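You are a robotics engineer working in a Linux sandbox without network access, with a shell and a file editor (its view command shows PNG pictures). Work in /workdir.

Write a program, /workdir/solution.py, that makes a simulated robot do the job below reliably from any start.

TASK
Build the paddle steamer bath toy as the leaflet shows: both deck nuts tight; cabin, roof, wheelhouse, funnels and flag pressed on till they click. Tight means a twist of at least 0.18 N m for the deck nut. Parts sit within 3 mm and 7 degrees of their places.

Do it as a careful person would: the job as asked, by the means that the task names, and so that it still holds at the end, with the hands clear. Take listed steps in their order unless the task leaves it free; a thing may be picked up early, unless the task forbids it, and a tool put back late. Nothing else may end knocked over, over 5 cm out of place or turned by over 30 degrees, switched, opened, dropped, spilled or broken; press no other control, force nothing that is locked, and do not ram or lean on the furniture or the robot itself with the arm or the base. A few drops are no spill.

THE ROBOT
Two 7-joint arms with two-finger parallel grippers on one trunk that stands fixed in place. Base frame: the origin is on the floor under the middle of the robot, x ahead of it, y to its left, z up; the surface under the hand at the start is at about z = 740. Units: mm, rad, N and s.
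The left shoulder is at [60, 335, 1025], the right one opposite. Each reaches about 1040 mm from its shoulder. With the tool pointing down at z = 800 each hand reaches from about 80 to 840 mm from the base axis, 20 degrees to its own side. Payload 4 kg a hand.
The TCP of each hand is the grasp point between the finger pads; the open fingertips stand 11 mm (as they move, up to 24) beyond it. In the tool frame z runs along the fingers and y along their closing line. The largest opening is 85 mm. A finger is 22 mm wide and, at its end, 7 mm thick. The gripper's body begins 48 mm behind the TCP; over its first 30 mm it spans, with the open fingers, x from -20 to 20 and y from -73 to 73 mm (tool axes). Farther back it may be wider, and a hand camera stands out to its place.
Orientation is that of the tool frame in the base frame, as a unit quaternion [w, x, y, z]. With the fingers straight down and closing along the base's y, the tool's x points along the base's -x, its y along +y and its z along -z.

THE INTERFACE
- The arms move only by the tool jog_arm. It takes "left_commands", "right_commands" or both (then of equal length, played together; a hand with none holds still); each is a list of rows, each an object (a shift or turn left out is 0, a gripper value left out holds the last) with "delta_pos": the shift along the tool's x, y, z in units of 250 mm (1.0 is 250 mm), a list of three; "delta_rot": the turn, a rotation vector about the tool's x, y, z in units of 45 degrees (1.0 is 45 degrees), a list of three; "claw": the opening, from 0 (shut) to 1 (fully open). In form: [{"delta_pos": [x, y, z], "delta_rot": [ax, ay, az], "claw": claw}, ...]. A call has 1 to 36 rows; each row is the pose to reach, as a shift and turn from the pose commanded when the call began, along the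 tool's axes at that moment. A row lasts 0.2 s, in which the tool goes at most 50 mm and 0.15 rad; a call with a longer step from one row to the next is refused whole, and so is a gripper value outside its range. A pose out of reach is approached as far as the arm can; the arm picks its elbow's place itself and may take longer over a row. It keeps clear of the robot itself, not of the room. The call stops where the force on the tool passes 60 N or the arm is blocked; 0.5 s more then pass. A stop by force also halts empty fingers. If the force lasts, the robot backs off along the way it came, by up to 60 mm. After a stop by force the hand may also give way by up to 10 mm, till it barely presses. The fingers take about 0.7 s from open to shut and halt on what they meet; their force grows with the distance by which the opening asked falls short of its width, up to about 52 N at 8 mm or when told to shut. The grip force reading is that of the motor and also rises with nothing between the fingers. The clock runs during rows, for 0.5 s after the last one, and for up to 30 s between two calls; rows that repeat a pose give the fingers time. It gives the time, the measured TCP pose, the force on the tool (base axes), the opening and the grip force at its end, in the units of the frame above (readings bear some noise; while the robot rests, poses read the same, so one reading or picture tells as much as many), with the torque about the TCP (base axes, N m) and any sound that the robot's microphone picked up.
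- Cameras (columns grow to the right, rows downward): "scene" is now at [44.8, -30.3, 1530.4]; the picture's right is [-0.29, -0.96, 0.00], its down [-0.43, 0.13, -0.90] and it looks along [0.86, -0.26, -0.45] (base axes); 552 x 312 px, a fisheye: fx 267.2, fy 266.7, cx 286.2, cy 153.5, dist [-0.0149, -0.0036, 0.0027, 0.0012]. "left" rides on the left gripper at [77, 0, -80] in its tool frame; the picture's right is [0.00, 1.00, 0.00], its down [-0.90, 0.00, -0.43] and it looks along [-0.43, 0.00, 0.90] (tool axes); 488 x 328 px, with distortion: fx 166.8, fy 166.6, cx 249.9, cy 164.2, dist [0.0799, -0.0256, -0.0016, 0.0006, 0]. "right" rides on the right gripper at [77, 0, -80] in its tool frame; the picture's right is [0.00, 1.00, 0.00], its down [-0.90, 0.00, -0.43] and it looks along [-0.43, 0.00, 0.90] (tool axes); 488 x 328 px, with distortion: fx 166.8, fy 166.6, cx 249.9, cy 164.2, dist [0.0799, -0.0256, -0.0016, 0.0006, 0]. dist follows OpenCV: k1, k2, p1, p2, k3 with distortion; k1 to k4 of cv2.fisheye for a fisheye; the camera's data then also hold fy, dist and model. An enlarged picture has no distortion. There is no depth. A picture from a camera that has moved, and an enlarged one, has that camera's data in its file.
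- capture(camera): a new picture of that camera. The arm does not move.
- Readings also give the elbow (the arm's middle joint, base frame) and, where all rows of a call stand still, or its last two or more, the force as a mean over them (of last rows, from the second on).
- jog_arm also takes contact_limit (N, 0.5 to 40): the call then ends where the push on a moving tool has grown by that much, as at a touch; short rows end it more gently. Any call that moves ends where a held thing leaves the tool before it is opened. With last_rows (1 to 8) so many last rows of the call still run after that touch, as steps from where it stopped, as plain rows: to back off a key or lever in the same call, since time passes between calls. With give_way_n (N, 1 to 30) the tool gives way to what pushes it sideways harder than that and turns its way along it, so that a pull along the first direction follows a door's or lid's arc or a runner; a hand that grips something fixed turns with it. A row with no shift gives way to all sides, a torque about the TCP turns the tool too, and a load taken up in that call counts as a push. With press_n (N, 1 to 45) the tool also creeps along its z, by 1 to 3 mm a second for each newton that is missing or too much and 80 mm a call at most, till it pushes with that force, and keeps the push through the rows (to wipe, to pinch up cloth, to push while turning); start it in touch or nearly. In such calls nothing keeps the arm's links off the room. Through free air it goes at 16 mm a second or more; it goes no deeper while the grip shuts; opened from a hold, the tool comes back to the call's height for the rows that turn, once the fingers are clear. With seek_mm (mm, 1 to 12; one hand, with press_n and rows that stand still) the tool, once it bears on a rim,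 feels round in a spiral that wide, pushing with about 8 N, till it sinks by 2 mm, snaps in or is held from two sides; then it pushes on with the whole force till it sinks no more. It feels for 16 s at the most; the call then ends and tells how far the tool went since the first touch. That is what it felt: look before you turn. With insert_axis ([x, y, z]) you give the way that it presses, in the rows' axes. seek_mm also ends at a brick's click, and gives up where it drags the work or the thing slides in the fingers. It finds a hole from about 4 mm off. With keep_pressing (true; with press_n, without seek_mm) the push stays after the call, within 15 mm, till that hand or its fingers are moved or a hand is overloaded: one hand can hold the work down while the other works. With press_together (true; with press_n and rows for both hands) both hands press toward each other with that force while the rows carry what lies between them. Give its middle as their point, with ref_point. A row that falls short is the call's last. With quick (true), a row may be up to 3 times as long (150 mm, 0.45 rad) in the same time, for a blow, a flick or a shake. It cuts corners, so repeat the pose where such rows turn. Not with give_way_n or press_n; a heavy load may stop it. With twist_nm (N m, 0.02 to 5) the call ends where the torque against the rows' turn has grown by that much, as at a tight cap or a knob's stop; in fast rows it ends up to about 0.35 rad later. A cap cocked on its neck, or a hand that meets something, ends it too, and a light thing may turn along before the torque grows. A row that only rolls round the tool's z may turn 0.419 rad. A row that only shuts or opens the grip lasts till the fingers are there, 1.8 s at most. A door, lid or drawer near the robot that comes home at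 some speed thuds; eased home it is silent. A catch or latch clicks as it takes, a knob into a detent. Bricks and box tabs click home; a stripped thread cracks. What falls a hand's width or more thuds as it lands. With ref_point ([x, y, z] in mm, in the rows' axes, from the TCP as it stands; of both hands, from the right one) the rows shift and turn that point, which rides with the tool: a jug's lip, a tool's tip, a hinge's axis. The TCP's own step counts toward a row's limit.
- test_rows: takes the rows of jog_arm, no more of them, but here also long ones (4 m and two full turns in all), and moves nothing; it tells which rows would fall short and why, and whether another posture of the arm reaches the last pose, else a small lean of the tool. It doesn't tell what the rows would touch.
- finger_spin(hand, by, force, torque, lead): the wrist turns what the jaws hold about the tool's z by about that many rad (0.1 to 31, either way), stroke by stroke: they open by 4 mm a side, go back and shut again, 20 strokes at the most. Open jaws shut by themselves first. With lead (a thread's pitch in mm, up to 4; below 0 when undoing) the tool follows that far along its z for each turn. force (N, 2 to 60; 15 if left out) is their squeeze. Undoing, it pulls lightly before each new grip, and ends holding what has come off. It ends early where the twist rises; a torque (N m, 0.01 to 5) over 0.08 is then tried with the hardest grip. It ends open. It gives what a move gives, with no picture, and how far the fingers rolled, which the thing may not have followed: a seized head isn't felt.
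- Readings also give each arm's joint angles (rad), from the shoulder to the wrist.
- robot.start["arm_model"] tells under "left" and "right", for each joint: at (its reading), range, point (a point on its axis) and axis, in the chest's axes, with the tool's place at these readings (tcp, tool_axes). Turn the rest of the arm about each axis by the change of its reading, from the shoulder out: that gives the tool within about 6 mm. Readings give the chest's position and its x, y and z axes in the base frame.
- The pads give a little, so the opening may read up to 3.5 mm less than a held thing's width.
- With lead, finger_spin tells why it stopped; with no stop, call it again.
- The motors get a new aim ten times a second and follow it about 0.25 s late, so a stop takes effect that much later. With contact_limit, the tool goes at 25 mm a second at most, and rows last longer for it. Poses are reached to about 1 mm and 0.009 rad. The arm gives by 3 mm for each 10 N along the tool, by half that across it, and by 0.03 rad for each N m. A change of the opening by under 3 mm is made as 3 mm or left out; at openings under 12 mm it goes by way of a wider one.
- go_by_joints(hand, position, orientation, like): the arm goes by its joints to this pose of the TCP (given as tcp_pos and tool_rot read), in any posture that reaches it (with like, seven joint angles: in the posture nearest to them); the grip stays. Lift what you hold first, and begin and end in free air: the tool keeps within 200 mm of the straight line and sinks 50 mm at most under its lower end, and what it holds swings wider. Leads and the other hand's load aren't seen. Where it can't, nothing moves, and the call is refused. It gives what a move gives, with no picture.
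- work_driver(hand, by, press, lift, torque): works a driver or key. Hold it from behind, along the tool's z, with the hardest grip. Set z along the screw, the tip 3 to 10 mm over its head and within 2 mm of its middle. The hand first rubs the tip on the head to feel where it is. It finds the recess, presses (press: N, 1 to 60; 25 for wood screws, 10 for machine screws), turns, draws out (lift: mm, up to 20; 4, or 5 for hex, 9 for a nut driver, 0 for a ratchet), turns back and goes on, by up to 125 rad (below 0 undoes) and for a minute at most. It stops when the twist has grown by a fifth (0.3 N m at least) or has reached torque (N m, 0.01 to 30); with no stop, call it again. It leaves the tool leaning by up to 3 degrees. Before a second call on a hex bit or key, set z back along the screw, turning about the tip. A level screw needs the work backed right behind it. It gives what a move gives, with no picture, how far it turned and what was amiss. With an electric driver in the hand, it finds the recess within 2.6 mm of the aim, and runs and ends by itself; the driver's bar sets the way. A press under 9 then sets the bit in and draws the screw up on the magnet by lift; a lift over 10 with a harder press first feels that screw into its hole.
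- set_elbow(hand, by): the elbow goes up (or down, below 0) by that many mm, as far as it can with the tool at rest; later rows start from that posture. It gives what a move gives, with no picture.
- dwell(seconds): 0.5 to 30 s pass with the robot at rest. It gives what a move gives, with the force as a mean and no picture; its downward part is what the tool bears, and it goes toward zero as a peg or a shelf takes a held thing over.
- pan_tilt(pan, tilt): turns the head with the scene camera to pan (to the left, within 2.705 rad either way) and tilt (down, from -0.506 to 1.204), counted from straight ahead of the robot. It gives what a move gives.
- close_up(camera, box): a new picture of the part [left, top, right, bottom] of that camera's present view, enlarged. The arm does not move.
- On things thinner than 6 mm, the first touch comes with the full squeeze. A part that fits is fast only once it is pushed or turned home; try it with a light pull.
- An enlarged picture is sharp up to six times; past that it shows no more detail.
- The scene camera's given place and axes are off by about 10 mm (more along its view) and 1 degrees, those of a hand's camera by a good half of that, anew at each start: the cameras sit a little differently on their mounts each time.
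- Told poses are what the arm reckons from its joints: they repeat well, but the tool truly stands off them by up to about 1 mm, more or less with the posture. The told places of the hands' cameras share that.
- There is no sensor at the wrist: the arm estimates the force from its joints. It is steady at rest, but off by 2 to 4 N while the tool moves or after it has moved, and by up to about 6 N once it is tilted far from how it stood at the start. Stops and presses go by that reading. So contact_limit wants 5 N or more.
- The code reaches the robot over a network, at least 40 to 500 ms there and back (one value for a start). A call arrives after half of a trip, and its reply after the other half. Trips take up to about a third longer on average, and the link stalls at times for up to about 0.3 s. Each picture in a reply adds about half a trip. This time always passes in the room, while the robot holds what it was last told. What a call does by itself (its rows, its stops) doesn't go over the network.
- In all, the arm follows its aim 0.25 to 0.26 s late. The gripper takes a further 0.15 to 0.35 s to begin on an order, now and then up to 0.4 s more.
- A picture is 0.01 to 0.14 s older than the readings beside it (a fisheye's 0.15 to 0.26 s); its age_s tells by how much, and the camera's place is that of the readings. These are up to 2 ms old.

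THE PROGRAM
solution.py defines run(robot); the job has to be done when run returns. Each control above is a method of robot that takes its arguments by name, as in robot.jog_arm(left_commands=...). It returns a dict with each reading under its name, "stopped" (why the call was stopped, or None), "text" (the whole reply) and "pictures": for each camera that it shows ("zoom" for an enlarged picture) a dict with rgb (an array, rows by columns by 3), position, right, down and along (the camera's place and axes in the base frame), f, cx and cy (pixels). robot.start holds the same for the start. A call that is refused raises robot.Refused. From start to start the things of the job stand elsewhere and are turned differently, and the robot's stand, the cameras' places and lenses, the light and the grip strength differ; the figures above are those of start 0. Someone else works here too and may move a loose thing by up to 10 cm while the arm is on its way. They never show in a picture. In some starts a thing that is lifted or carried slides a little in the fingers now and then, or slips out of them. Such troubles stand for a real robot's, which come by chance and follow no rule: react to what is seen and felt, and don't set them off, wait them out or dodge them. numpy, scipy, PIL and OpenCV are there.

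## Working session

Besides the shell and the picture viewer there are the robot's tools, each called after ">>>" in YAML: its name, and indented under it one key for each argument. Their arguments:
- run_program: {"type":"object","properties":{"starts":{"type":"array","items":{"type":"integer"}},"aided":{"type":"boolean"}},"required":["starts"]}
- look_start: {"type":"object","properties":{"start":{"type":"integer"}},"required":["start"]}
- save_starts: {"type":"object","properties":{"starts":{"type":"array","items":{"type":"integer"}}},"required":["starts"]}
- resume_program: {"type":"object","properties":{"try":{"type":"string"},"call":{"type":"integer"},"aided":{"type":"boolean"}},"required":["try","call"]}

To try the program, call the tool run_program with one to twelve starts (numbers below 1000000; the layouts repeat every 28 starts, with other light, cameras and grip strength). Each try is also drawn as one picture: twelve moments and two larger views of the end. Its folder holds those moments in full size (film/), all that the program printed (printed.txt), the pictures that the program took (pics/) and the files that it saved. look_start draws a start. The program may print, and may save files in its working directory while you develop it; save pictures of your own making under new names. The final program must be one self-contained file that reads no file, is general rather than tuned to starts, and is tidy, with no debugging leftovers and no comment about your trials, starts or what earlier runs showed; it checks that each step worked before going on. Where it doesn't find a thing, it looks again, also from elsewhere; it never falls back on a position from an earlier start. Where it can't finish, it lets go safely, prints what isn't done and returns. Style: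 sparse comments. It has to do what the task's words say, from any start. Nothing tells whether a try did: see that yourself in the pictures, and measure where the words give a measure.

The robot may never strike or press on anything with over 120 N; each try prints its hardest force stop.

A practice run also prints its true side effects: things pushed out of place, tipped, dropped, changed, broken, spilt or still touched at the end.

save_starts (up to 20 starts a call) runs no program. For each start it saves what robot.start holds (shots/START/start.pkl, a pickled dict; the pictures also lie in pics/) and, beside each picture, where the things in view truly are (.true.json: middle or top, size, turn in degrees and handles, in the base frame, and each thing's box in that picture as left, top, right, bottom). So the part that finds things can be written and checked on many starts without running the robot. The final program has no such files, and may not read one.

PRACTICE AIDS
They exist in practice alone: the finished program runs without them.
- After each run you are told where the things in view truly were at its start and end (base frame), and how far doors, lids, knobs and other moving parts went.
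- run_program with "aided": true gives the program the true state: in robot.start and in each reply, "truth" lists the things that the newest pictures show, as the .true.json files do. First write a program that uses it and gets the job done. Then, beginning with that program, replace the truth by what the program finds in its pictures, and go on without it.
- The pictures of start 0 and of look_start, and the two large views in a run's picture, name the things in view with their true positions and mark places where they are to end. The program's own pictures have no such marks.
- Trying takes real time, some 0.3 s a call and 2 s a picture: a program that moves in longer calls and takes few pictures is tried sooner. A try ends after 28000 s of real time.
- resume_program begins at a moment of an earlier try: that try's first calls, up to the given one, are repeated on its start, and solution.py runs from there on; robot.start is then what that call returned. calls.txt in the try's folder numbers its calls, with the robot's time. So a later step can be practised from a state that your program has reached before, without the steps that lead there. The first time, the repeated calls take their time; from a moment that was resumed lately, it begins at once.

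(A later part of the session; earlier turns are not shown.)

```bash
cd /workdir && sed -n 1480,1960p solution.py
```

```text
        part.pose = (leaning if leaning.merit > flat.merit + 0.1 else flat).pose

    def sight_boat(self, arm):
        bench, boat = self.bench, self.bench.boat
        if arm.part:
            arm.part.pose = arm.tool @ arm.hold
        for least in (SURE_FIT, 0.33):
            view = arm.look(boat.corners)
            fit = Fit(boat.kind.model, boat.kind.settled(boat.pose, bench.top), [view], (4, 4, 0.5, 0.2, 0.2, 2), 5, bench.things(boat))
            fit = fit.improved([shift(*offset) for offset in ring(7, 0, sides=6)] + [rz(4), rz(-4)], 0.6)
            if fit.score > least:
                bench.move_boat(fit.pose)
                return view
            self.spot(arm.look(boat.corners, 110), boat, FAINT_FIT, boat.centre, 140)
        raise Setback("the boat is not where it was")

    def in_the_clear(self, arm, tools):
        cloud = self.bench.cloud(arm.part)
        cloud = cloud[cloud[:, 2] > self.bench.top + 28]
        if arm.part:
            bodies = [(arm.shape, np.eye(4)), (arm.part.kind.model, arm.hold)]
        else:
            bodies = [(gripper(opening), np.eye(4)) for opening in (WIDE_OPEN, 40, 10)]
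        return all(apply(tool @ at, model.corners)[:, 2].min() > self.bench.top + 45 and model.clearance(tool @ at, cloud, 15) >= 15
                   for tool in tools for model, at in bodies)

    def clear_above(self, arm, tool):
        tools = (arm.within_reach(shift(z=z) @ tool) for z in range(0, 200, 20))
        return next((tool for tool in tools if self.in_the_clear(arm, [tool])), arm.drawn_back(tool))

    def route(self, arm, goal):
        """Stops that lead over everything on the table."""
        for height in min(arm.tool[2, 3], goal[2, 3]) + np.arange(0, 260, 20):
            stops = [arm.within_reach(shift(z=max(0, height - end[2, 3])) @ end) for end in (arm.tool, goal)]
            if self.in_the_clear(arm, arm.path(*stops, pace=25)):
                break
        return [*stops, goal]

    def widest(self, tool, opening):
        """How far the fingers are free to open there, from that opening on."""
        cloud = self.bench.cloud()
        for wider in range(10, WIDE_OPEN + 1, 15):
            if wider > opening and gripper(wider).clearance(tool, cloud, 10) < 10:
                break
            opening = max(opening, wider)
        return opening

    def travel(self, arm, goal, least_opening=0):
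        if goal is not arm.parking and not arm.other.steadying:
            self.park(arm.other)
        opening = arm.opening if arm.part else self.widest(goal, least_opening)
        if alike(goal, arm.tool, 15, 12) and opening > arm.opening - 3:
            return arm.glide(goal)
        stops = self.route(arm, goal)
        if not arm.can_follow(arm.path(arm.tool, *stops)):
            arm.glide(*self.route(arm, arm.drawn_back(arm.tool)))
            arm.swing_to(arm.drawn_back(goal))
            stops = self.route(arm, goal)
        if abs(opening - arm.opening) > 3 and not arm.part:
            arm.glide(*stops[:-1])
            arm.grip(opening)
            stops = [goal]
        arm.glide(*stops, pace=22 if arm.part else 45)
        if not alike(goal, arm.tool, 8, 4):
            arm.glide(goal)
        if not alike(goal, arm.tool, 8, 4):
            raise Setback(f"the {arm.name} arm fell short")

    def park(self, arm):
        if not alike(arm.tool, arm.parking, 30, 30):
            self.travel(arm, arm.parking)

    def close_in(self, part, plan, measure):
        """Brings the fingers to a part, measuring and planning afresh until the plan holds."""
        view = goal = move = planned_for = None
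        for looks in range(8):
            last = move
            if looks < 2 or not alike(part.pose, planned_for, 1.5, 4):
                move, planned_for = plan(), part.pose
            if not move:
                if not any(arm.steadying for arm in self.arms):
                    measure(self.come_to_see(part.centre, next(self.sides)))
                raise Setback(f"there is no clear way to the {part.kind.name}")
            if view and (move.cost > last.cost + 1 or not alike(part.pose @ move.grasp.tool, goal, np.inf, 30)):
                part.failed_grasps.append(goal)
            arm, goal = move.arm, part.pose @ move.grasp.tool
            if view and alike(shift(z=HOVER) @ goal, arm.tool, 15, 12):
                break
            part.failed_grasps.append(goal)
            self.travel(arm, shift(z=HOVER) @ goal, move.opening)
            part.failed_grasps.pop()
            view = measure(arm)
        else:
            raise Setback(f"no plan for the {part.kind.name} holds")
        arm.grip(move.opening if move.grasp.width else 0)
        arm.glide(arm.tool @ inv(view.tool) @ shift(z=35) @ goal)
        on_floor = apply(goal, gripper(move.grasp.width).corners)[:, 2].min() < self.bench.floor(part.centre) + 2.8
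        gone = arm.feel([0, 0, -35 - 5 * on_floor], 7)
        # Setting off can upset the force reading enough to pass for a touch.
        if gone < 2:
            gone += arm.feel([0, 0, gone - 35 - 5 * on_floor], 10)
        if gone < 31.5:
            part.failed_grasps.append(goal)
            raise Setback(f"the fingers met something above the {part.kind.name}")
        return move, view

    def take(self, part, move, tool):
        arm = move.arm
        arm.grip(0)
        if abs(arm.opening - move.grasp.width) > 4 or arm.opening < 2:
            part.failed_grasps.append(tool)
            raise Setback(f"the fingers missed the {part.kind.name}")
        slip = untwist(inv(tool) @ part.pose @ move.grasp.tool)
        arm.part, arm.hold = part, twist(slip * [1, 0, 1, 0, 1, 0]) @ inv(move.grasp.tool)
        arm.way_back = move._replace(target=part.pose, release=move.opening)

    def pick(self, part, choose):
        """Lifts a part off the table with the move that choose gets from a planner."""
        if part.pose is None:
            self.find([part])
        if part.pose is None:
            raise Setback(f"the {part.kind.name} is nowhere to be seen")
        planner = functools.partial(Planner, self.bench, self.arms, part)
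        measure = self.sight_boat if part is self.bench.boat else lambda arm: self.inspect(arm, part)
        move, view = self.close_in(part, lambda: choose(planner()) or choose(planner(may_brush=True)), measure)
        close = move.arm.look(part.corners)
        self.refine(part, [view, close])
        self.take(part, move, close.tool)
        move.arm.rise(HOVER)
        return move

    def weigh_up(self, arm, below=0):
        """Measures how the part sits in the fingers. The view also shows that many mm below it."""
        part = arm.part
        if arm.opening < 2:
            raise Setback(f"the {part.kind.name} has slipped out")
        part.pose = arm.tool @ arm.hold
        view = arm.look(np.vstack([part.corners, part.corners - [0, 0, below]]))
        fit = fit_held(part.kind, view.tool @ arm.hold, view, arm.way_back)
        arm.hold, part.pose = inv(view.tool) @ fit.pose, fit.pose
        return view

    def let_go(self, arm, opening):
        arm.ease_off()
        if arm.part:
            arm.part.pose = arm.tool @ arm.hold
        arm.grip(opening)
        arm.part, arm.hold, arm.steadying = None, None, False
        arm.rise(HOVER)
        arm.grip(self.widest(arm.tool, opening))

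    def put_down(self, move):
        arm = move.arm
        self.travel(arm, shift(z=HOVER) @ move.target @ move.grasp.tool)
        self.weigh_up(arm)
        arm.glide(shift(z=25) @ move.target @ inv(arm.hold), pace=20)
        if arm.feel([0, 0, -28], 6) < 18:
            arm.press(10, seek_mm=3)
        self.let_go(arm, move.release)

    def put_back(self, arm):
        """Returns the held part to where it was taken, feeling its way down from high above."""
        move = arm.way_back
        over = shift(z=HOVER) @ move.target @ move.grasp.tool
        arm.part.failed_grasps.append(over)
        arm.rise(HOVER)
        self.travel(arm, arm.within_reach(shift(z=90) @ over))
        for force in (8, 12):
            arm.feel((over - arm.tool)[:3, 3], force)
            if alike(arm.tool, over, 10, 5):
                return self.put_down(move)
        return self.let_go(arm, move.release)

    def recover(self):
        """Frees both hands."""
        for arm in sorted(self.arms, key=lambda a: a.steadying):
            part = arm.part
            if part and part.seat is None and arm.grip(0) > 2:
                self.put_back(arm)
            elif part is self.bench.boat:
                arm.part, part.pose = None, HULL.settled(arm.tool @ arm.hold, self.bench.top)
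            elif part and part.seat is None:
                arm.part, part.pose = None, arm.tool @ arm.hold
                part.lose()
            if arm.opening < WIDE_OPEN - 3 or arm.read("wrist_force")[2] > 7:
                self.let_go(arm, min(arm.opening + 6, WIDE_OPEN))

    def persist(self, action):
        for tries_left in range(TRIES)[::-1]:
            try:
                self.recover()
                return action()
            except Setback as setback:
                if not tries_left:
                    raise
                print(f"Trying again: {setback}")


# ---------------------------------------------------------------- building

NUT_TWIST, NUT_PITCH = 0.27, 1.25
CATCHES = sum(step.fastening == "click" for step in STEPS)


class Builder(Worker):
    def berth_hull(self):
        """Moves the hull to where both arms can work on it, clearing that place first."""
        bench = self.bench
        berths = bench.berths(*self.arms)
        for part in bench.in_the_way(berths[0][0]):
            move = self.pick(part, lambda planner: planner.off(berths[0][0]))
            self.put_down(move)
            self.inspect(move.arm, part)
        berths = [berth for berth in berths if not bench.in_the_way(berth[0])]
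        move = self.pick(bench.boat, lambda planner: planner.towards(berths))
        self.put_down(move)
        self.sight_boat(move.arm)
        if not alike(bench.boat.pose, move.target, 10, 5):
            raise Setback("the hull is off its berth")
        bench.berth = bench.boat.pose

    def slide_back(self):
        """Slides the boat back to its berth without lifting it."""
        bench, boat = self.bench, self.bench.boat
        move, _ = self.close_in(boat, lambda: Planner(bench, self.arms, boat, 45).straight_to(bench.berth), self.sight_boat)
        arm = move.arm
        if abs(arm.grip(0) - move.grasp.width) < 4:
            goal = bench.berth @ inv(boat.pose) @ arm.tool
            arm.jog(arm.path(arm.tool, shift(z=(arm.tool - goal)[2, 3]) @ goal, pace=8))
            bench.move_boat(bench.berth)
        self.let_go(arm, move.release)
        self.sight_boat(arm)

    def find_seat(self, arm, part, step, view):
        """Measures the boat, then the part that takes the new one, and returns the new one's place."""
        bench = self.bench
        boat = apply(bench.boat.pose, bench.boat.kind.model.points)
        views = [view, arm.look(boat[norm((boat - (bench.boat.pose @ step.place)[:3, 3])[:, :2], axis=1) < 75])]
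        fit = Fit(bench.boat.kind.model, bench.boat.pose, views, (0.5, 0.5, 0.15, 0.05, 0.05, 0.2), 2, bench.things(bench.boat))
        bench.move_boat(fit.pose)
        others = bench.things(bench.boat) + [(kind.model, fit.pose @ place) for kind, place in bench.built if kind is not step.host]
        host = fit.pose @ bench.place_of(step.host)
        tilt, reach = (1.5, 3) if step.host is MAST else (0.05, 1.5)
        task = views, (0.3, 0.3, 0.1, tilt, tilt, 0.3), reach, others, host
        fit = Fit(step.host.model, host, *task)
        if step.host is MAST:
            # The mast has play in its socket, and a held part may hide most of it.
            leaning = Fit(MAST.model, host @ bench.mast_lean, *task)
            fit = leaning if leaning.score > fit.score + 0.2 else fit
            if fit.score > 0.75 and fit.share > 0.05:
                bench.mast_lean = inv(host) @ fit.pose
        return part.kind.matched(fit.pose @ inv(bench.place_of(step.host)) @ step.place, part.pose)

    def come_over(self, arm, step, place):
        """Carries the held part to above a place in the boat's frame, wherever the boat has got to."""
        boat = self.bench.boat
        # From straight above, the deck would hide the hull.
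        stop = shift(*boat.pose[:3, :2] @ [-90, -105] * (step.kind is DECK)) @ boat.pose @ place
        self.travel(arm, shift(z=min(step.entry + 30, 58)) @ stop @ inv(arm.hold))
        self.sight_boat(arm)
        arm.glide(shift(*(boat.pose @ place - stop)[:2, 3]) @ arm.tool, pace=20)

    def line_up(self, arm, step, aim):
        """Brings the held part just over its place, aim mm aside. Returns the place and the height above it."""
        part = arm.part
        for enough in (0.28, 0.28, 0.28, 0.35, 0.45, 0.6, 0.9, 1.5):
            seat = self.find_seat(arm, part, step, self.weigh_up(arm, 12))
            askew = heading((inv(seat) @ part.pose)[:3, 0])
            goal = shift(*aim[:2], step.entry + 3) @ seat @ rz(askew if step.askew and abs(askew) > 7 else 0)
            error = apply(goal, part.kind.model.corners) - part.corners
            miss = norm(error[:, :2], axis=1).mean()
            if miss < enough and abs(error[:, 2].mean()) < 2:
                return seat, step.entry + 3 - error[:, 2].mean()
            tool = goal @ inv(part.pose) @ arm.tool
            if not alike(tool, arm.tool, 200, 25):
                break
            arm.glide(shift(z=max(12, arm.tool[2, 3] - tool[2, 3])) @ tool, tool, pace=8)
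        raise Setback(f"the {part.kind.name} doesn't line up")

    def insert(self, move, step):
        """Lowers the held part into its place, feeling for it if it lands on an edge, and lets go."""
        arm, part, place = move.arm, move.arm.part, inv(self.bench.boat.pose) @ move.target
        spare = step.entry - 3 if step.fastening == "screw" else min(0.6 * step.entry, 5)
        for aim in [np.zeros(3), *ring(0.8, 0, sides=3)]:
            self.come_over(arm, step, place)
            seat, height = self.line_up(arm, step, aim)
            bottom = arm.tool[2, 3] - height + (8 if move.target[2, 3] > seat[2, 3] + 4 else 0)
            self.link.clicked = False
            arm.feel([0, 0, bottom - 2 - arm.tool[2, 3]], 8)
            if arm.tool[2, 3] > bottom + spare:
                arm.feel([0, 0, bottom - 8 - arm.tool[2, 3]], 12)
            if arm.tool[2, 3] > bottom + spare:
                arm.press(12, seek_mm=5 if aim.any() else 3)
            if arm.tool[2, 3] < bottom + spare:
                if step.fastening == "click" and lean(arm.tool) > 145 and alike(arm.tool @ arm.hold, seat, 15, 3.5):
                    arm.press(20)
                part.seat, part.fast = seat, step.fastening == "click" and self.link.clicked
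                return self.let_go(arm, move.release)
            arm.rise(step.entry)
        raise Setback(f"the {part.kind.name} doesn't go in")

    def bring(self, part, step):
        seat = self.bench.boat.pose @ step.place
        targets = [(seat, 0)] + [(seat @ askew, 2 + turn_between(askew, np.eye(4)) / 180) for askew in step.askew]
        for _ in range(4):
            move = self.pick(part, lambda planner: planner.towards(targets))
            if move.final:
                break
            self.put_down(move)
            self.inspect(move.arm, part)
        else:
            raise Setback(f"no grasp brings the {part.kind.name} to its place")
        self.insert(move, step)
        return move.arm

    def gauge(self, arm, part, step):
        """Measures a part that sits on the boat, and its place."""
        if part.kind is DECK:
            # The deck comes first, as it decides how much of the hull shows.
            part.pose = Fit(DECK.model, part.pose, [arm.look(part.corners, 15)], (4, 4, 1, 1, 1, 2), 6).pose
        self.sight_boat(arm)
        view = arm.look(part.corners, 15)
        part.seat = self.find_seat(arm, part, step, view)
        guess = shift(*(part.seat - part.pose)[:2, 3]) @ part.pose
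        fit = Fit(part.kind.model, guess, [view], (0.5, 0.5, 3, 1, 1, 8), 4, self.bench.things(part), shift(*guess[:3, 3]))
        fit = fit.improved([shift(z=z) for z in (-8, -4, 4)] + [rz(a) for a in (-30, -15, 15, 30) if step.askew], 0.7)
        if fit.score < 0.25 and not part.fast:
            part.lose()
            raise Setback(f"the {part.kind.name} is not on the boat")
        # A part that seems to sit lower than its place may be nearer to the camera than it looks.
        sight = unit(view.pose[:3, 3] - apply(fit.pose, part.kind.model.centre))
        nearer = shift(*sight * sight[2] * max(0, (part.seat - fit.pose)[2, 3])) @ fit.pose
        part.pose = part.kind.matched(min(fit.pose, nearer, key=lambda pose: norm((pose - part.seat)[:2, 3])), part.seat)
        return view

    def right(self, part, step):
        """Takes a part on the boat from above, and turns and lowers it into its place."""
        def plan():
            askew = heading((inv(part.pose) @ part.seat)[:3, 0])
            part_way = [(part.pose @ rz(askew / n), 3 * n) for n in (2, 3) if step.askew and abs(askew) > 30]
            return Planner(self.bench, self.arms, part, 45).best(part.pose, [(part.seat, 0), *part_way])

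        move, view = self.close_in(part, plan, lambda arm: self.gauge(arm, part, step))
        arm, height = move.arm, (part.pose - part.seat)[2, 3]
        self.take(part, move, arm.look(part.corners).tool)
        if not step.askew or height > step.entry - 2:
            part.seat = None
            arm.rise(step.entry + 10)
            self.insert(move, step)
            return arm
        pivot = part.pose[:3, 3]
        turn = arm.spin_to(about(pivot, rz(heading(move.target[:3, 0]) - heading(part.pose[:3, 0]))) @ arm.tool)
        self.link.clicked = False
        arm.jog([about(pivot, rz(a)) @ arm.tool for a in np.r_[np.linspace(0, turn, 3 + int(abs(turn) / 5)), turn]])
        arm.feel([0, 0, -height - 3], 8)
        part.fast |= self.link.clicked
        self.let_go(arm, move.release)
        return arm

    def touch(self, arms, point, keep_off=()):
        """Sets the shut fingertips of one of the arms on a point, given in the boat's frame."""
        bench, spot = self.bench, Part(SPOT)

        def plan():
            spot.pose = shift(*apply(bench.boat.pose, point)) @ shift(z=8)
            return Planner(bench, arms, spot, keep_off=keep_off).straight_to(spot.pose)

        arm = self.close_in(spot, plan, self.sight_boat)[0].arm
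        arm.feel([0, 0, -14], 6)
        return arm

    def press_on(self, kind, place):
        """Presses ever harder on top of a part, placed in the boat's frame, until there is a click."""
        self.link.clicked = False
        arm = self.touch(self.arms, apply(place, [0, 0, kind.model.corners[:, 2].max()]))
        for force in (20, 32, 45):
            if not self.link.clicked:
                arm.press(force)
        if not self.link.clicked:
            arm.deepen(9)
        self.let_go(arm, 0)
        return arm

    def press_home(self, part, step):
        arm = self.press_on(step.kind, inv(self.bench.boat.pose) @ part.pose)
        part.fast = self.link.clicked
        return arm

    def screw_down(self, part, step):
        """One hand holds the far end of the boat down while the other turns the nut."""
        bench = self.bench
        far_end = [MAST_X, 0, 62] if step.place[0, 3] > 0 else [STUDS[1], 0, 62]
        helper = self.arms[0 if apply(bench.boat.pose, far_end)[1] > part.centre[1] else 1]
        sweep = lathe([(radius, z) for radius in (60, 100, 140) for z in range(80, 400, 15)]) + part.centre
        self.touch([helper], far_end, [sweep]).press(15, keep_pressing=True)
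        helper.steadying, arm = True, helper.other
        self.close_in(part, lambda: Planner(bench, [arm], part, 4).straight_to(part.pose), lambda _: self.centre_nut(arm, part, step))
        lowest = (arm.tool + part.seat - part.pose)[2, 3] + 4
        for _ in range(24):
            # Opened wider or held lower, the fingers would sweep against the mast's socket.
            arm.jog([shift(z=max(0, lowest - arm.tool[2, 3])) @ arm.tool] * 4, 34)
            arm.wind_back()
            reply = self.link("finger_spin", hand=arm.name, by=3, force=20, torque=NUT_TWIST, lead=NUT_PITCH)
            if "stopped" in reply["text"]:
                break
        part.fast = "rose to the torque" in reply["text"]
        if part.fast:
            part.pose = part.seat
        self.let_go(arm, arm.opening)
        self.let_go(helper, 0)
        return arm

    def centre_nut(self, arm, part, step):
        view = self.gauge(arm, part, step)
        part.pose = shift(*part.seat[:2, 3], part.pose[2, 3])
        return view

    def next_action(self, part, step, leeway):
        """What the part still needs, if anything."""
        if part.seat is None:
            return self.bring
        offset = inv(part.seat) @ part.pose
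        aligned = abs(heading(offset[:3, 0])) < 3 + leeway
        straight = aligned and norm(offset[:2, 3]) < 2 + leeway and lean(offset) < 5.5 + leeway
        if step.fastening == "click" and part.fast:
            return self.right if step.askew and not aligned else None
        if offset[2, 3] < 2 + leeway and (part.fast if step.fastening else straight):
            return None
        if offset[2, 3] > step.entry - 1 or not step.fastening or step.askew and not aligned:
            return self.right
        return self.screw_down if step.fastening == "screw" else self.press_home

    def install(self, step):
        part = min((p for p in self.bench.loose if p.kind is step.kind),
                   key=lambda p: (p.seat is None, p.lost_at is None, p.pose is None))
        for _ in range(7):
            if not alike(self.bench.boat.pose, self.bench.berth, 18, 8):
                self.slide_back()
            action = self.next_action(part, step, min(0.4 * part.handlings, 2.4))
            if not action:
                return self.bench.attach(part, step.place)
            part.handlings = 1 if part.seat is None else part.handlings + 1
            self.gauge(action(part, step), part, step)
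        raise Setback(f"the {part.kind.name} doesn't settle in its place")

    def check_catches(self):
        """Presses the top parts once more if a catch was heard to let go."""
        for kind, place in self.bench.built:
            if self.link.catches < CATCHES and kind in (WHEELHOUSE, FUNNEL, FLAG):
                self.press_on(kind, place)
        if self.link.catches < CATCHES:
            raise Setback("a catch has let go")

    def stand_back(self):
        for arm in sorted(self.arms, key=lambda a: -a.tool[2, 3]):
            self.park(arm)


def run(robot):
    builder = Builder(robot)
    jobs = [("setting up", builder.get_ready), ("hull", builder.berth_hull)]
    jobs += [(step.kind.name, functools.partial(builder.install, step)) for step in STEPS]
    jobs += [("last check of the catches", builder.check_catches)]
    try:
        while jobs:
            builder.persist(jobs[0][1])
            jobs.pop(0)
        print("The steamer is built.")
    except Exception as trouble:
        print(f"Stopped: {trouble}. Not done: {', '.join(name for name, _ in jobs)}.")
    try:
        builder.persist(builder.stand_back)
    except Setback as setback:
        print(f"The hands are not clear: {setback}.")
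```

```bash
cd /workdir && rm -rf src_040 && cp -r src src_040 && cp solution.py final_040.py && grep -n "DEV\|note(\|_keep\|_log\|open(\|pickle\|truth" solution.py
```

```text
(no output)
```

>>> run_program:
  starts: [400,401,402,403,404,405,406,407]

```text
start 400: the program ran to its end; ended at 1905 s after 839 calls; force stops 0; side effects: none; picture: runs/040_start400/film.png
truly, at the start (base frame, mm): steamer hull middle [674.0, -4.0, 770.0], turned 168.0 degrees; ballast block middle [568.0, 174.0, 753.0], turned -63.0 degrees; paddle wheel axle middle [745.0, 217.0, 771.0], turned 164.0 degrees; steamer deck middle [684.0, 382.0, 754.0], turned 0.0 degrees; steamer mast middle [721.0, -398.0, 793.0], turned -91.0 degrees; lookout basket middle [592.0, -343.0, 751.0], turned 72.0 degrees; steamer rudder middle [675.0, -399.0, 749.0], turned 135.0 degrees; deck nut middle [589.0, -135.0, 748.0], turned -26.0 degrees; deck nut middle [581.0, -210.0, 752.0], turned 112.0 degrees; steamer cabin middle [880.0, -299.0, 758.0], turned -81.0 degrees; cabin roof middle [704.0, -258.0, 754.0], turned -91.0 degrees; steamer wheelhouse middle [783.0, -285.0, 757.0], turned 108.0 degrees; steamer funnel middle [645.0, -240.0, 755.0], turned 14.0 degrees; steamer funnel middle [712.0, -343.0, 755.0], turned -110.0 degrees; mast flag middle [673.0, -344.0, 748.0], turned 81.0 degrees; green toy tray middle [683.0, -310.0, 760.0], turned -91.0 degrees
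truly, at the end (base frame, mm): steamer hull middle [646.0, 22.0, 770.0], turned -90.0 degrees; ballast block middle [646.0, 53.0, 758.0], turned 89.0 degrees; paddle wheel axle middle [646.0, 0.0, 773.0], turned -91.0 degrees; steamer deck middle [646.0, 30.0, 792.0], turned -91.0 degrees; steamer mast middle [648.0, 142.0, 836.0], turned -88.0 degrees; lookout basket middle [649.0, 141.0, 854.0], turned 90.0 degrees; steamer rudder middle [645.0, -131.0, 771.0], turned -90.0 degrees; deck nut middle [647.0, 102.0, 795.0], turned 112.0 degrees; deck nut middle [646.0, -72.0, 795.0], turned 113.0 degrees; steamer cabin middle [646.0, 15.0, 805.0], turned 89.0 degrees; cabin roof middle [646.0, 15.0, 828.0], turned -91.0 degrees; steamer wheelhouse middle [647.0, 48.0, 841.0], turned -91.0 degrees; steamer funnel middle [646.0, -19.0, 850.0], turned 177.0 degrees; steamer funnel middle [646.0, 13.0, 850.0], turned 179.0 degrees; mast flag middle [648.0, 132.0, 880.0], turned -91.0 degrees
The steamer is built.

start 401: the program ran to its end; ended at 1801 s after 872 calls; force stops 0; side effects: none; picture: runs/040_start401/film.png
truly, at the start (base frame, mm): steamer hull middle [694.0, -88.0, 770.0], turned 172.0 degrees; ballast block middle [612.0, 232.0, 757.0], turned 101.0 degrees; paddle wheel axle middle [694.0, 192.0, 771.0], turned -176.0 degrees; steamer deck middle [681.0, 331.0, 754.0], turned 3.0 degrees; steamer mast middle [725.0, -448.0, 793.0], turned -90.0 degrees; lookout basket middle [566.0, -409.0, 751.0], turned -168.0 degrees; steamer rudder middle [598.0, -446.0, 771.0], turned 0.0 degrees; deck nut middle [595.0, -296.0, 752.0], turned 88.0 degrees; deck nut middle [669.0, -440.0, 752.0], turned 164.0 degrees; steamer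 cabin middle [883.0, -316.0, 758.0], turned 97.0 degrees; cabin roof middle [705.0, -308.0, 754.0], turned -90.0 degrees; steamer wheelhouse middle [804.0, -395.0, 757.0], turned -123.0 degrees; steamer funnel middle [703.0, -214.0, 751.0], turned -114.0 degrees; steamer funnel middle [733.0, -400.0, 755.0], turned 119.0 degrees; mast flag middle [653.0, -320.0, 748.0], turned -100.0 degrees; green toy tray middle [685.0, -360.0, 760.0], turned -90.0 degrees
truly, at the end (base frame, mm): steamer hull middle [598.0, -36.0, 770.0], turned -92.0 degrees; ballast block middle [600.0, -5.0, 758.0], turned 88.0 degrees; paddle wheel axle middle [598.0, -59.0, 773.0], turned -92.0 degrees; steamer deck middle [599.0, -28.0, 792.0], turned -92.0 degrees; steamer mast middle [603.0, 84.0, 836.0], turned -67.0 degrees; lookout basket middle [603.0, 83.0, 854.0], turned 34.0 degrees; steamer rudder middle [594.0, -188.0, 771.0], turned -92.0 degrees; deck nut middle [601.0, 44.0, 795.0], turned -15.0 degrees; deck nut middle [596.0, -130.0, 795.0], turned -154.0 degrees; steamer cabin middle [599.0, -43.0, 805.0], turned 88.0 degrees; cabin roof middle [599.0, -43.0, 828.0], turned -92.0 degrees; steamer wheelhouse middle [600.0, -10.0, 841.0], turned -92.0 degrees; steamer funnel middle [599.0, -45.0, 850.0], turned 179.0 degrees; steamer funnel middle [598.0, -77.0, 850.0], turned -167.0 degrees; mast flag middle [603.0, 74.0, 880.0], turned -91.0 degrees
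The steamer is built.

start 402: the program ran to its end; ended at 1686 s after 774 calls; force stops 0; side effects: none; picture: runs/040_start402/film.png
truly, at the start (base frame, mm): steamer hull middle [702.0, -10.0, 770.0], turned -92.0 degrees; ballast block middle [572.0, 209.0, 757.0], turned 89.0 degrees; paddle wheel axle middle [731.0, 236.0, 773.0], turned -85.0 degrees; steamer deck middle [676.0, 343.0, 754.0], turned 5.0 degrees; steamer mast middle [725.0, -448.0, 793.0], turned -90.0 degrees; lookout basket middle [591.0, -313.0, 751.0], turned 180.0 degrees; steamer rudder middle [596.0, -378.0, 749.0], turned -117.0 degrees; deck nut middle [665.0, -453.0, 752.0], turned -133.0 degrees; deck nut middle [576.0, -259.0, 752.0], turned -108.0 degrees; steamer cabin middle [788.0, -308.0, 762.0], turned -90.0 degrees; cabin roof middle [705.0, -308.0, 754.0], turned -90.0 degrees; steamer wheelhouse middle [781.0, -395.0, 757.0], turned 147.0 degrees; steamer funnel middle [640.0, -206.0, 751.0], turned 146.0 degrees; steamer funnel middle [635.0, -334.0, 766.0], turned -90.0 degrees; mast flag middle [650.0, -390.0, 755.0], turned 0.0 degrees; green toy tray middle [685.0, -360.0, 760.0], turned -90.0 degrees
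truly, at the end (base frame, mm): steamer hull middle [605.0, -3.0, 770.0], turned -106.0 degrees; ballast block middle [614.0, 26.0, 758.0], turned 74.0 degrees; paddle wheel axle middle [600.0, -25.0, 773.0], turned -107.0 degrees; steamer deck middle [607.0, 5.0, 792.0], turned -106.0 degrees; steamer mast middle [638.0, 112.0, 836.0], turned -137.0 degrees; lookout basket middle [639.0, 112.0, 854.0], turned -49.0 degrees; steamer rudder middle [561.0, -149.0, 771.0], turned -108.0 degrees; deck nut middle [627.0, 73.0, 795.0], turned -131.0 degrees; deck nut middle [578.0, -94.0, 795.0], turned 40.0 degrees; steamer cabin middle [603.0, -10.0, 805.0], turned -106.0 degrees; cabin roof middle [603.0, -10.0, 828.0], turned -106.0 degrees; steamer wheelhouse middle [612.0, 22.0, 841.0], turned -106.0 degrees; steamer funnel middle [594.0, -42.0, 850.0], turned -179.0 degrees; steamer funnel middle [602.0, -12.0, 850.0], turned -83.0 degrees; mast flag middle [635.0, 103.0, 880.0], turned -106.0 degrees
Trying again: the left arm stopped in row 6 (left hand): the held thing left the tool; the commanded pose is now the measured one
The steamer is built.

start 403: the program ran to its end; ended at 1454 s after 694 calls; force stops 0; side effects: none; picture: runs/040_start403/film.png
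truly, at the start (base frame, mm): steamer hull middle [715.0, -34.0, 770.0], turned 79.0 degrees; ballast block middle [612.0, 237.0, 757.0], turned -59.0 degrees; paddle wheel axle middle [747.0, 216.0, 773.0], turned -91.0 degrees; steamer deck middle [703.0, 329.0, 754.0], turned -1.0 degrees; steamer mast middle [725.0, -448.0, 793.0], turned -90.0 degrees; lookout basket middle [595.0, -410.0, 751.0], turned 11.0 degrees; steamer rudder middle [598.0, -446.0, 771.0], turned 0.0 degrees; deck nut middle [574.0, -187.0, 748.0], turned -78.0 degrees; deck nut middle [577.0, -336.0, 752.0], turned -90.0 degrees; steamer cabin middle [788.0, -308.0, 762.0], turned -90.0 degrees; cabin roof middle [705.0, -308.0, 754.0], turned -90.0 degrees; steamer wheelhouse middle [862.0, -385.0, 753.0], turned 117.0 degrees; steamer funnel middle [731.0, -401.0, 755.0], turned 4.0 degrees; steamer funnel middle [635.0, -334.0, 766.0], turned -90.0 degrees; mast flag middle [650.0, -390.0, 755.0], turned 0.0 degrees; green toy tray middle [685.0, -360.0, 760.0], turned -90.0 degrees
truly, at the end (base frame, mm): steamer hull middle [629.0, -8.0, 770.0], turned -77.0 degrees; ballast block middle [622.0, 22.0, 758.0], turned 103.0 degrees; paddle wheel axle middle [634.0, -30.0, 773.0], turned -77.0 degrees; steamer deck middle [628.0, 0.0, 792.0], turned -77.0 degrees; steamer mast middle [601.0, 109.0, 836.0], turned 25.0 degrees; lookout basket middle [601.0, 109.0, 854.0], turned 159.0 degrees; steamer rudder middle [664.0, -156.0, 771.0], turned -78.0 degrees; deck nut middle [610.0, 70.0, 795.0], turned -105.0 degrees; deck nut middle [650.0, -99.0, 795.0], turned 44.0 degrees; steamer cabin middle [631.0, -15.0, 805.0], turned 103.0 degrees; cabin roof middle [631.0, -15.0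, 828.0], turned -77.0 degrees; steamer wheelhouse middle [623.0, 17.0, 841.0], turned 103.0 degrees; steamer funnel middle [639.0, -48.0, 850.0], turned 177.0 degrees; steamer funnel middle [631.0, -17.0, 850.0], turned 0.0 degrees; mast flag middle [604.0, 99.0, 880.0], turned -76.0 degrees
The steamer is built.

start 404: the program ran to its end; ended at 1613 s after 814 calls; force stops 0; side effects: none; picture: runs/040_start404/film.png
truly, at the start (base frame, mm): steamer hull middle [686.0, 28.0, 770.0], turned -169.0 degrees; ballast block middle [587.0, 217.0, 753.0], turned 107.0 degrees; paddle wheel axle middle [690.0, 354.0, 773.0], turned 78.0 degrees; steamer deck middle [678.0, 448.0, 754.0], turned -7.0 degrees; steamer mast middle [725.0, -348.0, 793.0], turned -90.0 degrees; lookout basket middle [577.0, -294.0, 751.0], turned -90.0 degrees; steamer rudder middle [598.0, -346.0, 771.0], turned 0.0 degrees; deck nut middle [584.0, -124.0, 748.0], turned 72.0 degrees; deck nut middle [580.0, -212.0, 752.0], turned -60.0 degrees; steamer cabin middle [788.0, -208.0, 762.0], turned -90.0 degrees; cabin roof middle [705.0, -208.0, 754.0], turned -90.0 degrees; steamer wheelhouse middle [915.0, -261.0, 753.0], turned -74.0 degrees; steamer funnel middle [740.0, -125.0, 751.0], turned -96.0 degrees; steamer funnel middle [690.0, -303.0, 755.0], turned -168.0 degrees; mast flag middle [682.0, -110.0, 744.0], turned -27.0 degrees; grey toy tray middle [673.0, 397.0, 745.0], turned -97.0 degrees
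truly, at the end (base frame, mm): steamer hull middle [608.0, 52.0, 770.0], turned -123.0 degrees; ballast block middle [624.0, 78.0, 758.0], turned 57.0 degrees; paddle wheel axle middle [596.0, 33.0, 773.0], turned 58.0 degrees; steamer deck middle [612.0, 58.0, 792.0], turned -123.0 degrees; steamer mast middle [673.0, 153.0, 836.0], turned -129.0 degrees; lookout basket middle [672.0, 153.0, 854.0], turned 95.0 degrees; steamer rudder middle [525.0, -76.0, 771.0], turned -122.0 degrees; deck nut middle [651.0, 119.0, 795.0], turned -95.0 degrees; deck nut middle [557.0, -27.0, 795.0], turned -146.0 degrees; steamer cabin middle [604.0, 46.0, 805.0], turned -123.0 degrees; cabin roof middle [604.0, 46.0, 828.0], turned -123.0 degrees; steamer wheelhouse middle [622.0, 73.0, 841.0], turned -122.0 degrees; steamer funnel middle [603.0, 44.0, 850.0], turned 127.0 degrees; steamer funnel middle [586.0, 17.0, 850.0], turned -168.0 degrees; mast flag middle [667.0, 144.0, 880.0], turned -123.0 degrees
The steamer is built.

start 405: the program ran to its end; ended at 1696 s after 869 calls; force stops 0; side effects: none; picture: runs/040_start405/film.png
truly, at the start (base frame, mm): steamer hull middle [746.0, -97.0, 770.0], turned 124.0 degrees; ballast block middle [564.0, 174.0, 757.0], turned -85.0 degrees; paddle wheel axle middle [712.0, 184.0, 773.0], turned -85.0 degrees; steamer deck middle [657.0, 292.0, 754.0], turned 5.0 degrees; steamer mast middle [725.0, -498.0, 793.0], turned -90.0 degrees; lookout basket middle [688.0, -488.0, 751.0], turned 133.0 degrees; steamer rudder middle [613.0, -504.0, 749.0], turned -14.0 degrees; deck nut middle [580.0, -358.0, 752.0], turned 9.0 degrees; deck nut middle [585.0, -261.0, 748.0], turned 178.0 degrees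; steamer cabin middle [788.0, -358.0, 762.0], turned -90.0 degrees; cabin roof middle [705.0, -358.0, 754.0], turned -90.0 degrees; steamer wheelhouse middle [869.0, -397.0, 753.0], turned 7.0 degrees; steamer funnel middle [702.0, -441.0, 755.0], turned 28.0 degrees; steamer funnel middle [635.0, -384.0, 766.0], turned -90.0 degrees; mast flag middle [624.0, -426.0, 748.0], turned 35.0 degrees; green toy tray middle [685.0, -410.0, 760.0], turned -90.0 degrees
truly, at the end (base frame, mm): steamer hull middle [630.0, -76.0, 770.0], turned -76.0 degrees; ballast block middle [623.0, -46.0, 758.0], turned -77.0 degrees; paddle wheel axle middle [635.0, -97.0, 773.0], turned -76.0 degrees; steamer deck middle [628.0, -69.0, 792.0], turned -77.0 degrees; steamer mast middle [603.0, 41.0, 836.0], turned 49.0 degrees; lookout basket middle [602.0, 41.0, 854.0], turned 54.0 degrees; steamer rudder middle [666.0, -224.0, 771.0], turned -75.0 degrees; deck nut middle [652.0, -167.0, 795.0], turned 139.0 degrees; deck nut middle [611.0, 2.0, 795.0], turned 147.0 degrees; steamer cabin middle [632.0, -83.0, 805.0], turned -77.0 degrees; cabin roof middle [632.0, -83.0, 828.0], turned -77.0 degrees; steamer wheelhouse middle [624.0, -51.0, 841.0], turned 103.0 degrees; steamer funnel middle [639.0, -116.0, 850.0], turned 178.0 degrees; steamer funnel middle [632.0, -85.0, 850.0], turned 102.0 degrees; mast flag middle [605.0, 31.0, 880.0], turned -77.0 degrees
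The steamer is built.

start 406: the program ran to its end; ended at 1731 s after 883 calls; force stops 0; side effects: none; picture: runs/040_start406/film.png
truly, at the start (base frame, mm): steamer hull middle [716.0, 21.0, 770.0], turned -91.0 degrees; ballast block middle [580.0, 167.0, 753.0], turned 69.0 degrees; paddle wheel axle middle [732.0, 253.0, 773.0], turned -94.0 degrees; steamer deck middle [693.0, 368.0, 754.0], turned -4.0 degrees; steamer mast middle [725.0, -398.0, 793.0], turned -90.0 degrees; lookout basket middle [577.0, -344.0, 751.0], turned -90.0 degrees; steamer rudder middle [598.0, -396.0, 771.0], turned 0.0 degrees; deck nut middle [575.0, -139.0, 748.0], turned 83.0 degrees; deck nut middle [602.0, -219.0, 752.0], turned 44.0 degrees; steamer cabin middle [788.0, -258.0, 762.0], turned -90.0 degrees; cabin roof middle [705.0, -258.0, 754.0], turned -90.0 degrees; steamer wheelhouse middle [793.0, -370.0, 757.0], turned -90.0 degrees; steamer funnel middle [640.0, -155.0, 751.0], turned 89.0 degrees; steamer funnel middle [716.0, -167.0, 751.0], turned -117.0 degrees; mast flag middle [673.0, -334.0, 748.0], turned -157.0 degrees; green toy tray middle [685.0, -310.0, 760.0], turned -90.0 degrees
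truly, at the end (base frame, mm): steamer hull middle [609.0, 28.0, 770.0], turned -122.0 degrees; ballast block middle [625.0, 55.0, 758.0], turned 58.0 degrees; paddle wheel axle middle [597.0, 10.0, 773.0], turned -122.0 degrees; steamer deck middle [613.0, 35.0, 792.0], turned -122.0 degrees; steamer mast middle [672.0, 130.0, 836.0], turned -5.0 degrees; lookout basket middle [672.0, 130.0, 854.0], turned -155.0 degrees; steamer rudder middle [528.0, -101.0, 771.0], turned -122.0 degrees; deck nut middle [559.0, -51.0, 795.0], turned 11.0 degrees; deck nut middle [651.0, 96.0, 795.0], turned 176.0 degrees; steamer cabin middle [605.0, 23.0, 805.0], turned -122.0 degrees; cabin roof middle [605.0, 23.0, 828.0], turned -122.0 degrees; steamer wheelhouse middle [622.0, 51.0, 841.0], turned -122.0 degrees; steamer funnel middle [587.0, -6.0, 850.0], turned -166.0 degrees; steamer funnel middle [604.0, 21.0, 850.0], turned 178.0 degrees; mast flag middle [667.0, 122.0, 880.0], turned -121.0 degrees
Trying again: the left arm stopped in row 6 (left hand): the held thing left the tool; the commanded pose is now the measured one
Trying again: go_by_joints was refused: it found no way there; nothing moved
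The steamer is built.

start 407: the program ran to its end; ended at 1857 s after 868 calls; force stops 0; side effects: none; picture: runs/040_start407/film.png
truly, at the start (base frame, mm): steamer hull middle [663.0, 127.0, 770.0], turned -176.0 degrees; ballast block middle [605.0, 317.0, 757.0], turned -70.0 degrees; paddle wheel axle middle [734.0, 295.0, 773.0], turned -97.0 degrees; steamer deck middle [702.0, 412.0, 754.0], turned -7.0 degrees; steamer mast middle [725.0, -298.0, 793.0], turned -90.0 degrees; lookout basket middle [577.0, -244.0, 751.0], turned -90.0 degrees; steamer rudder middle [572.0, -1.0, 745.0], turned -50.0 degrees; deck nut middle [589.0, -138.0, 752.0], turned -104.0 degrees; deck nut middle [595.0, -198.0, 752.0], turned -164.0 degrees; steamer cabin middle [788.0, -158.0, 762.0], turned -90.0 degrees; cabin roof middle [705.0, -158.0, 754.0], turned -90.0 degrees; steamer wheelhouse middle [800.0, -241.0, 757.0], turned 11.0 degrees; steamer funnel middle [735.0, -60.0, 751.0], turned 172.0 degrees; steamer funnel middle [637.0, -62.0, 751.0], turned 73.0 degrees; mast flag middle [741.0, -267.0, 748.0], turned 107.0 degrees; green toy tray middle [685.0, -210.0, 760.0], turned -90.0 degrees
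truly, at the end (base frame, mm): steamer hull middle [610.0, 89.0, 770.0], turned -123.0 degrees; ballast block middle [627.0, 115.0, 758.0], turned -123.0 degrees; paddle wheel axle middle [599.0, 70.0, 773.0], turned -122.0 degrees; steamer deck middle [615.0, 95.0, 792.0], turned -123.0 degrees; steamer mast middle [675.0, 190.0, 836.0], turned -4.0 degrees; lookout basket middle [675.0, 190.0, 854.0], turned -136.0 degrees; steamer rudder middle [528.0, -39.0, 771.0], turned -122.0 degrees; deck nut middle [653.0, 157.0, 795.0], turned 132.0 degrees; deck nut middle [559.0, 10.0, 795.0], turned -60.0 degrees; steamer cabin middle [607.0, 83.0, 805.0], turned -122.0 degrees; cabin roof middle [607.0, 83.0, 828.0], turned -122.0 degrees; steamer wheelhouse middle [624.0, 111.0, 841.0], turned 58.0 degrees; steamer funnel middle [606.0, 81.0, 850.0], turned 163.0 degrees; steamer funnel middle [588.0, 54.0, 850.0], turned -152.0 degrees; mast flag middle [670.0, 182.0, 880.0], turned -123.0 degrees
The steamer is built.
```

```bash
cd /workdir && ls runs/040_start400 && cmp solution.py final_040.py && for s in 400 401 402 403 404 405 406 407; do d=runs/040_start$s; echo "$s snap=$(grep -o 'snap' $d/calls.txt | wc -l) pop=$(grep -o 'pop' $d/calls.txt | wc -l) thud=$(grep -o 'thud' $d/calls.txt | wc -l) crack=$(grep -o 'crack' $d/calls.txt | wc -l) torque=$(grep -c 'rose to the torque' $d/calls.txt)"; done; head -c 1500 runs/040_start402/calls.txt; cat runs/040_start402/printed.txt | tail -5
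```

```text
calls.txt
film
film.png
pics
printed.txt
solution.py
400 snap=0 pop=0 thud=0 crack=0 torque=0
401 snap=0 pop=0 thud=0 crack=0 torque=0
402 snap=0 pop=0 thud=0 crack=0 torque=0
403 snap=0 pop=0 thud=0 crack=0 torque=0
404 snap=0 pop=0 thud=0 crack=0 torque=0
405 snap=0 pop=0 thud=0 crack=0 torque=0
406 snap=0 pop=0 thud=0 crack=0 torque=0
407 snap=0 pop=0 thud=0 crack=0 torque=0
1 1.2 s pan_tilt
2 8.8 s go_by_joints
3 16.5 s go_by_joints
4 16.8 s close_up
5 17.2 s close_up
6 17.6 s close_up
7 20.9 s test_rows
8 27.2 s jog_arm
9 27.5 s close_up
10 27.9 s close_up
11 31.2 s test_rows
12 36.0 s jog_arm
13 36.2 s close_up
14 39.9 s test_rows
15 44.7 s jog_arm
16 45.0 s close_up
17 48.5 s test_rows
18 56.0 s jog_arm
19 56.3 s test_rows
20 62.9 s jog_arm
21 63.2 s close_up
22 63.6 s close_up
23 68.0 s test_rows
24 72.7 s jog_arm
25 73.0 s close_up
26 76.0 s test_rows
27 80.8 s jog_arm
28 81.1 s close_up
29 84.2 s test_rows
30 91.8 s jog_arm
31 92.0 s close_up
32 92.4 s close_up
33 92.8 s close_up
34 108.4 s close_up
35 108.8 s close_up
36 109.2 s close_up
37 112.5 s test_rows
38 116.9 s jog_arm
39 117.2 s close_up
40 118.4 s close_up
41 120.1 s test_rows
42 125.6 s jog_arm
43 125.9 s close_up
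44 128.2 s jog_arm
45 129.5 s jog_arm
46 133.5 s jog_arm
47 133.8 s close_up
48 135.7 s jog_arm
49 137.8 s jog_arm
50 138.1 s test_rows
51 141.0 s jog_arm
52 141.3 s close_up
53 143.4 s jog_arm
54 146.7 s jog_arm
55 148.7 s jog_arm
56 150.9 s jog_arm
57 152.9 s jog_arm
58 153.1 s close_up
59 154.0 s test_rows
60 157.1 s jog_arm
61 157.4 s close_up
62 160.0 s jog_arm
63 161.4 s jog_arm
64 165.4 s jog_arm
65 165.7 s close_up
66 167.6 s jog_arm
67 169.8 s jog_arm
68 170.1 s test_rows
69 175.2 s jog_arm
70 175.5 s close_up
71 177.0 s jog_arm
72 177.3 s close_up
73 177.7 s close_up
74 180.3 s jog_arm
75 180.6 s close_up
76 181.1 s close_up
77 183.7 s jog_arm
78 183.9 s cloTrying again: the left arm stopped in row 6 (left hand): the held thing left the tool; the commanded pose is now the measured one
The steamer is built.
```

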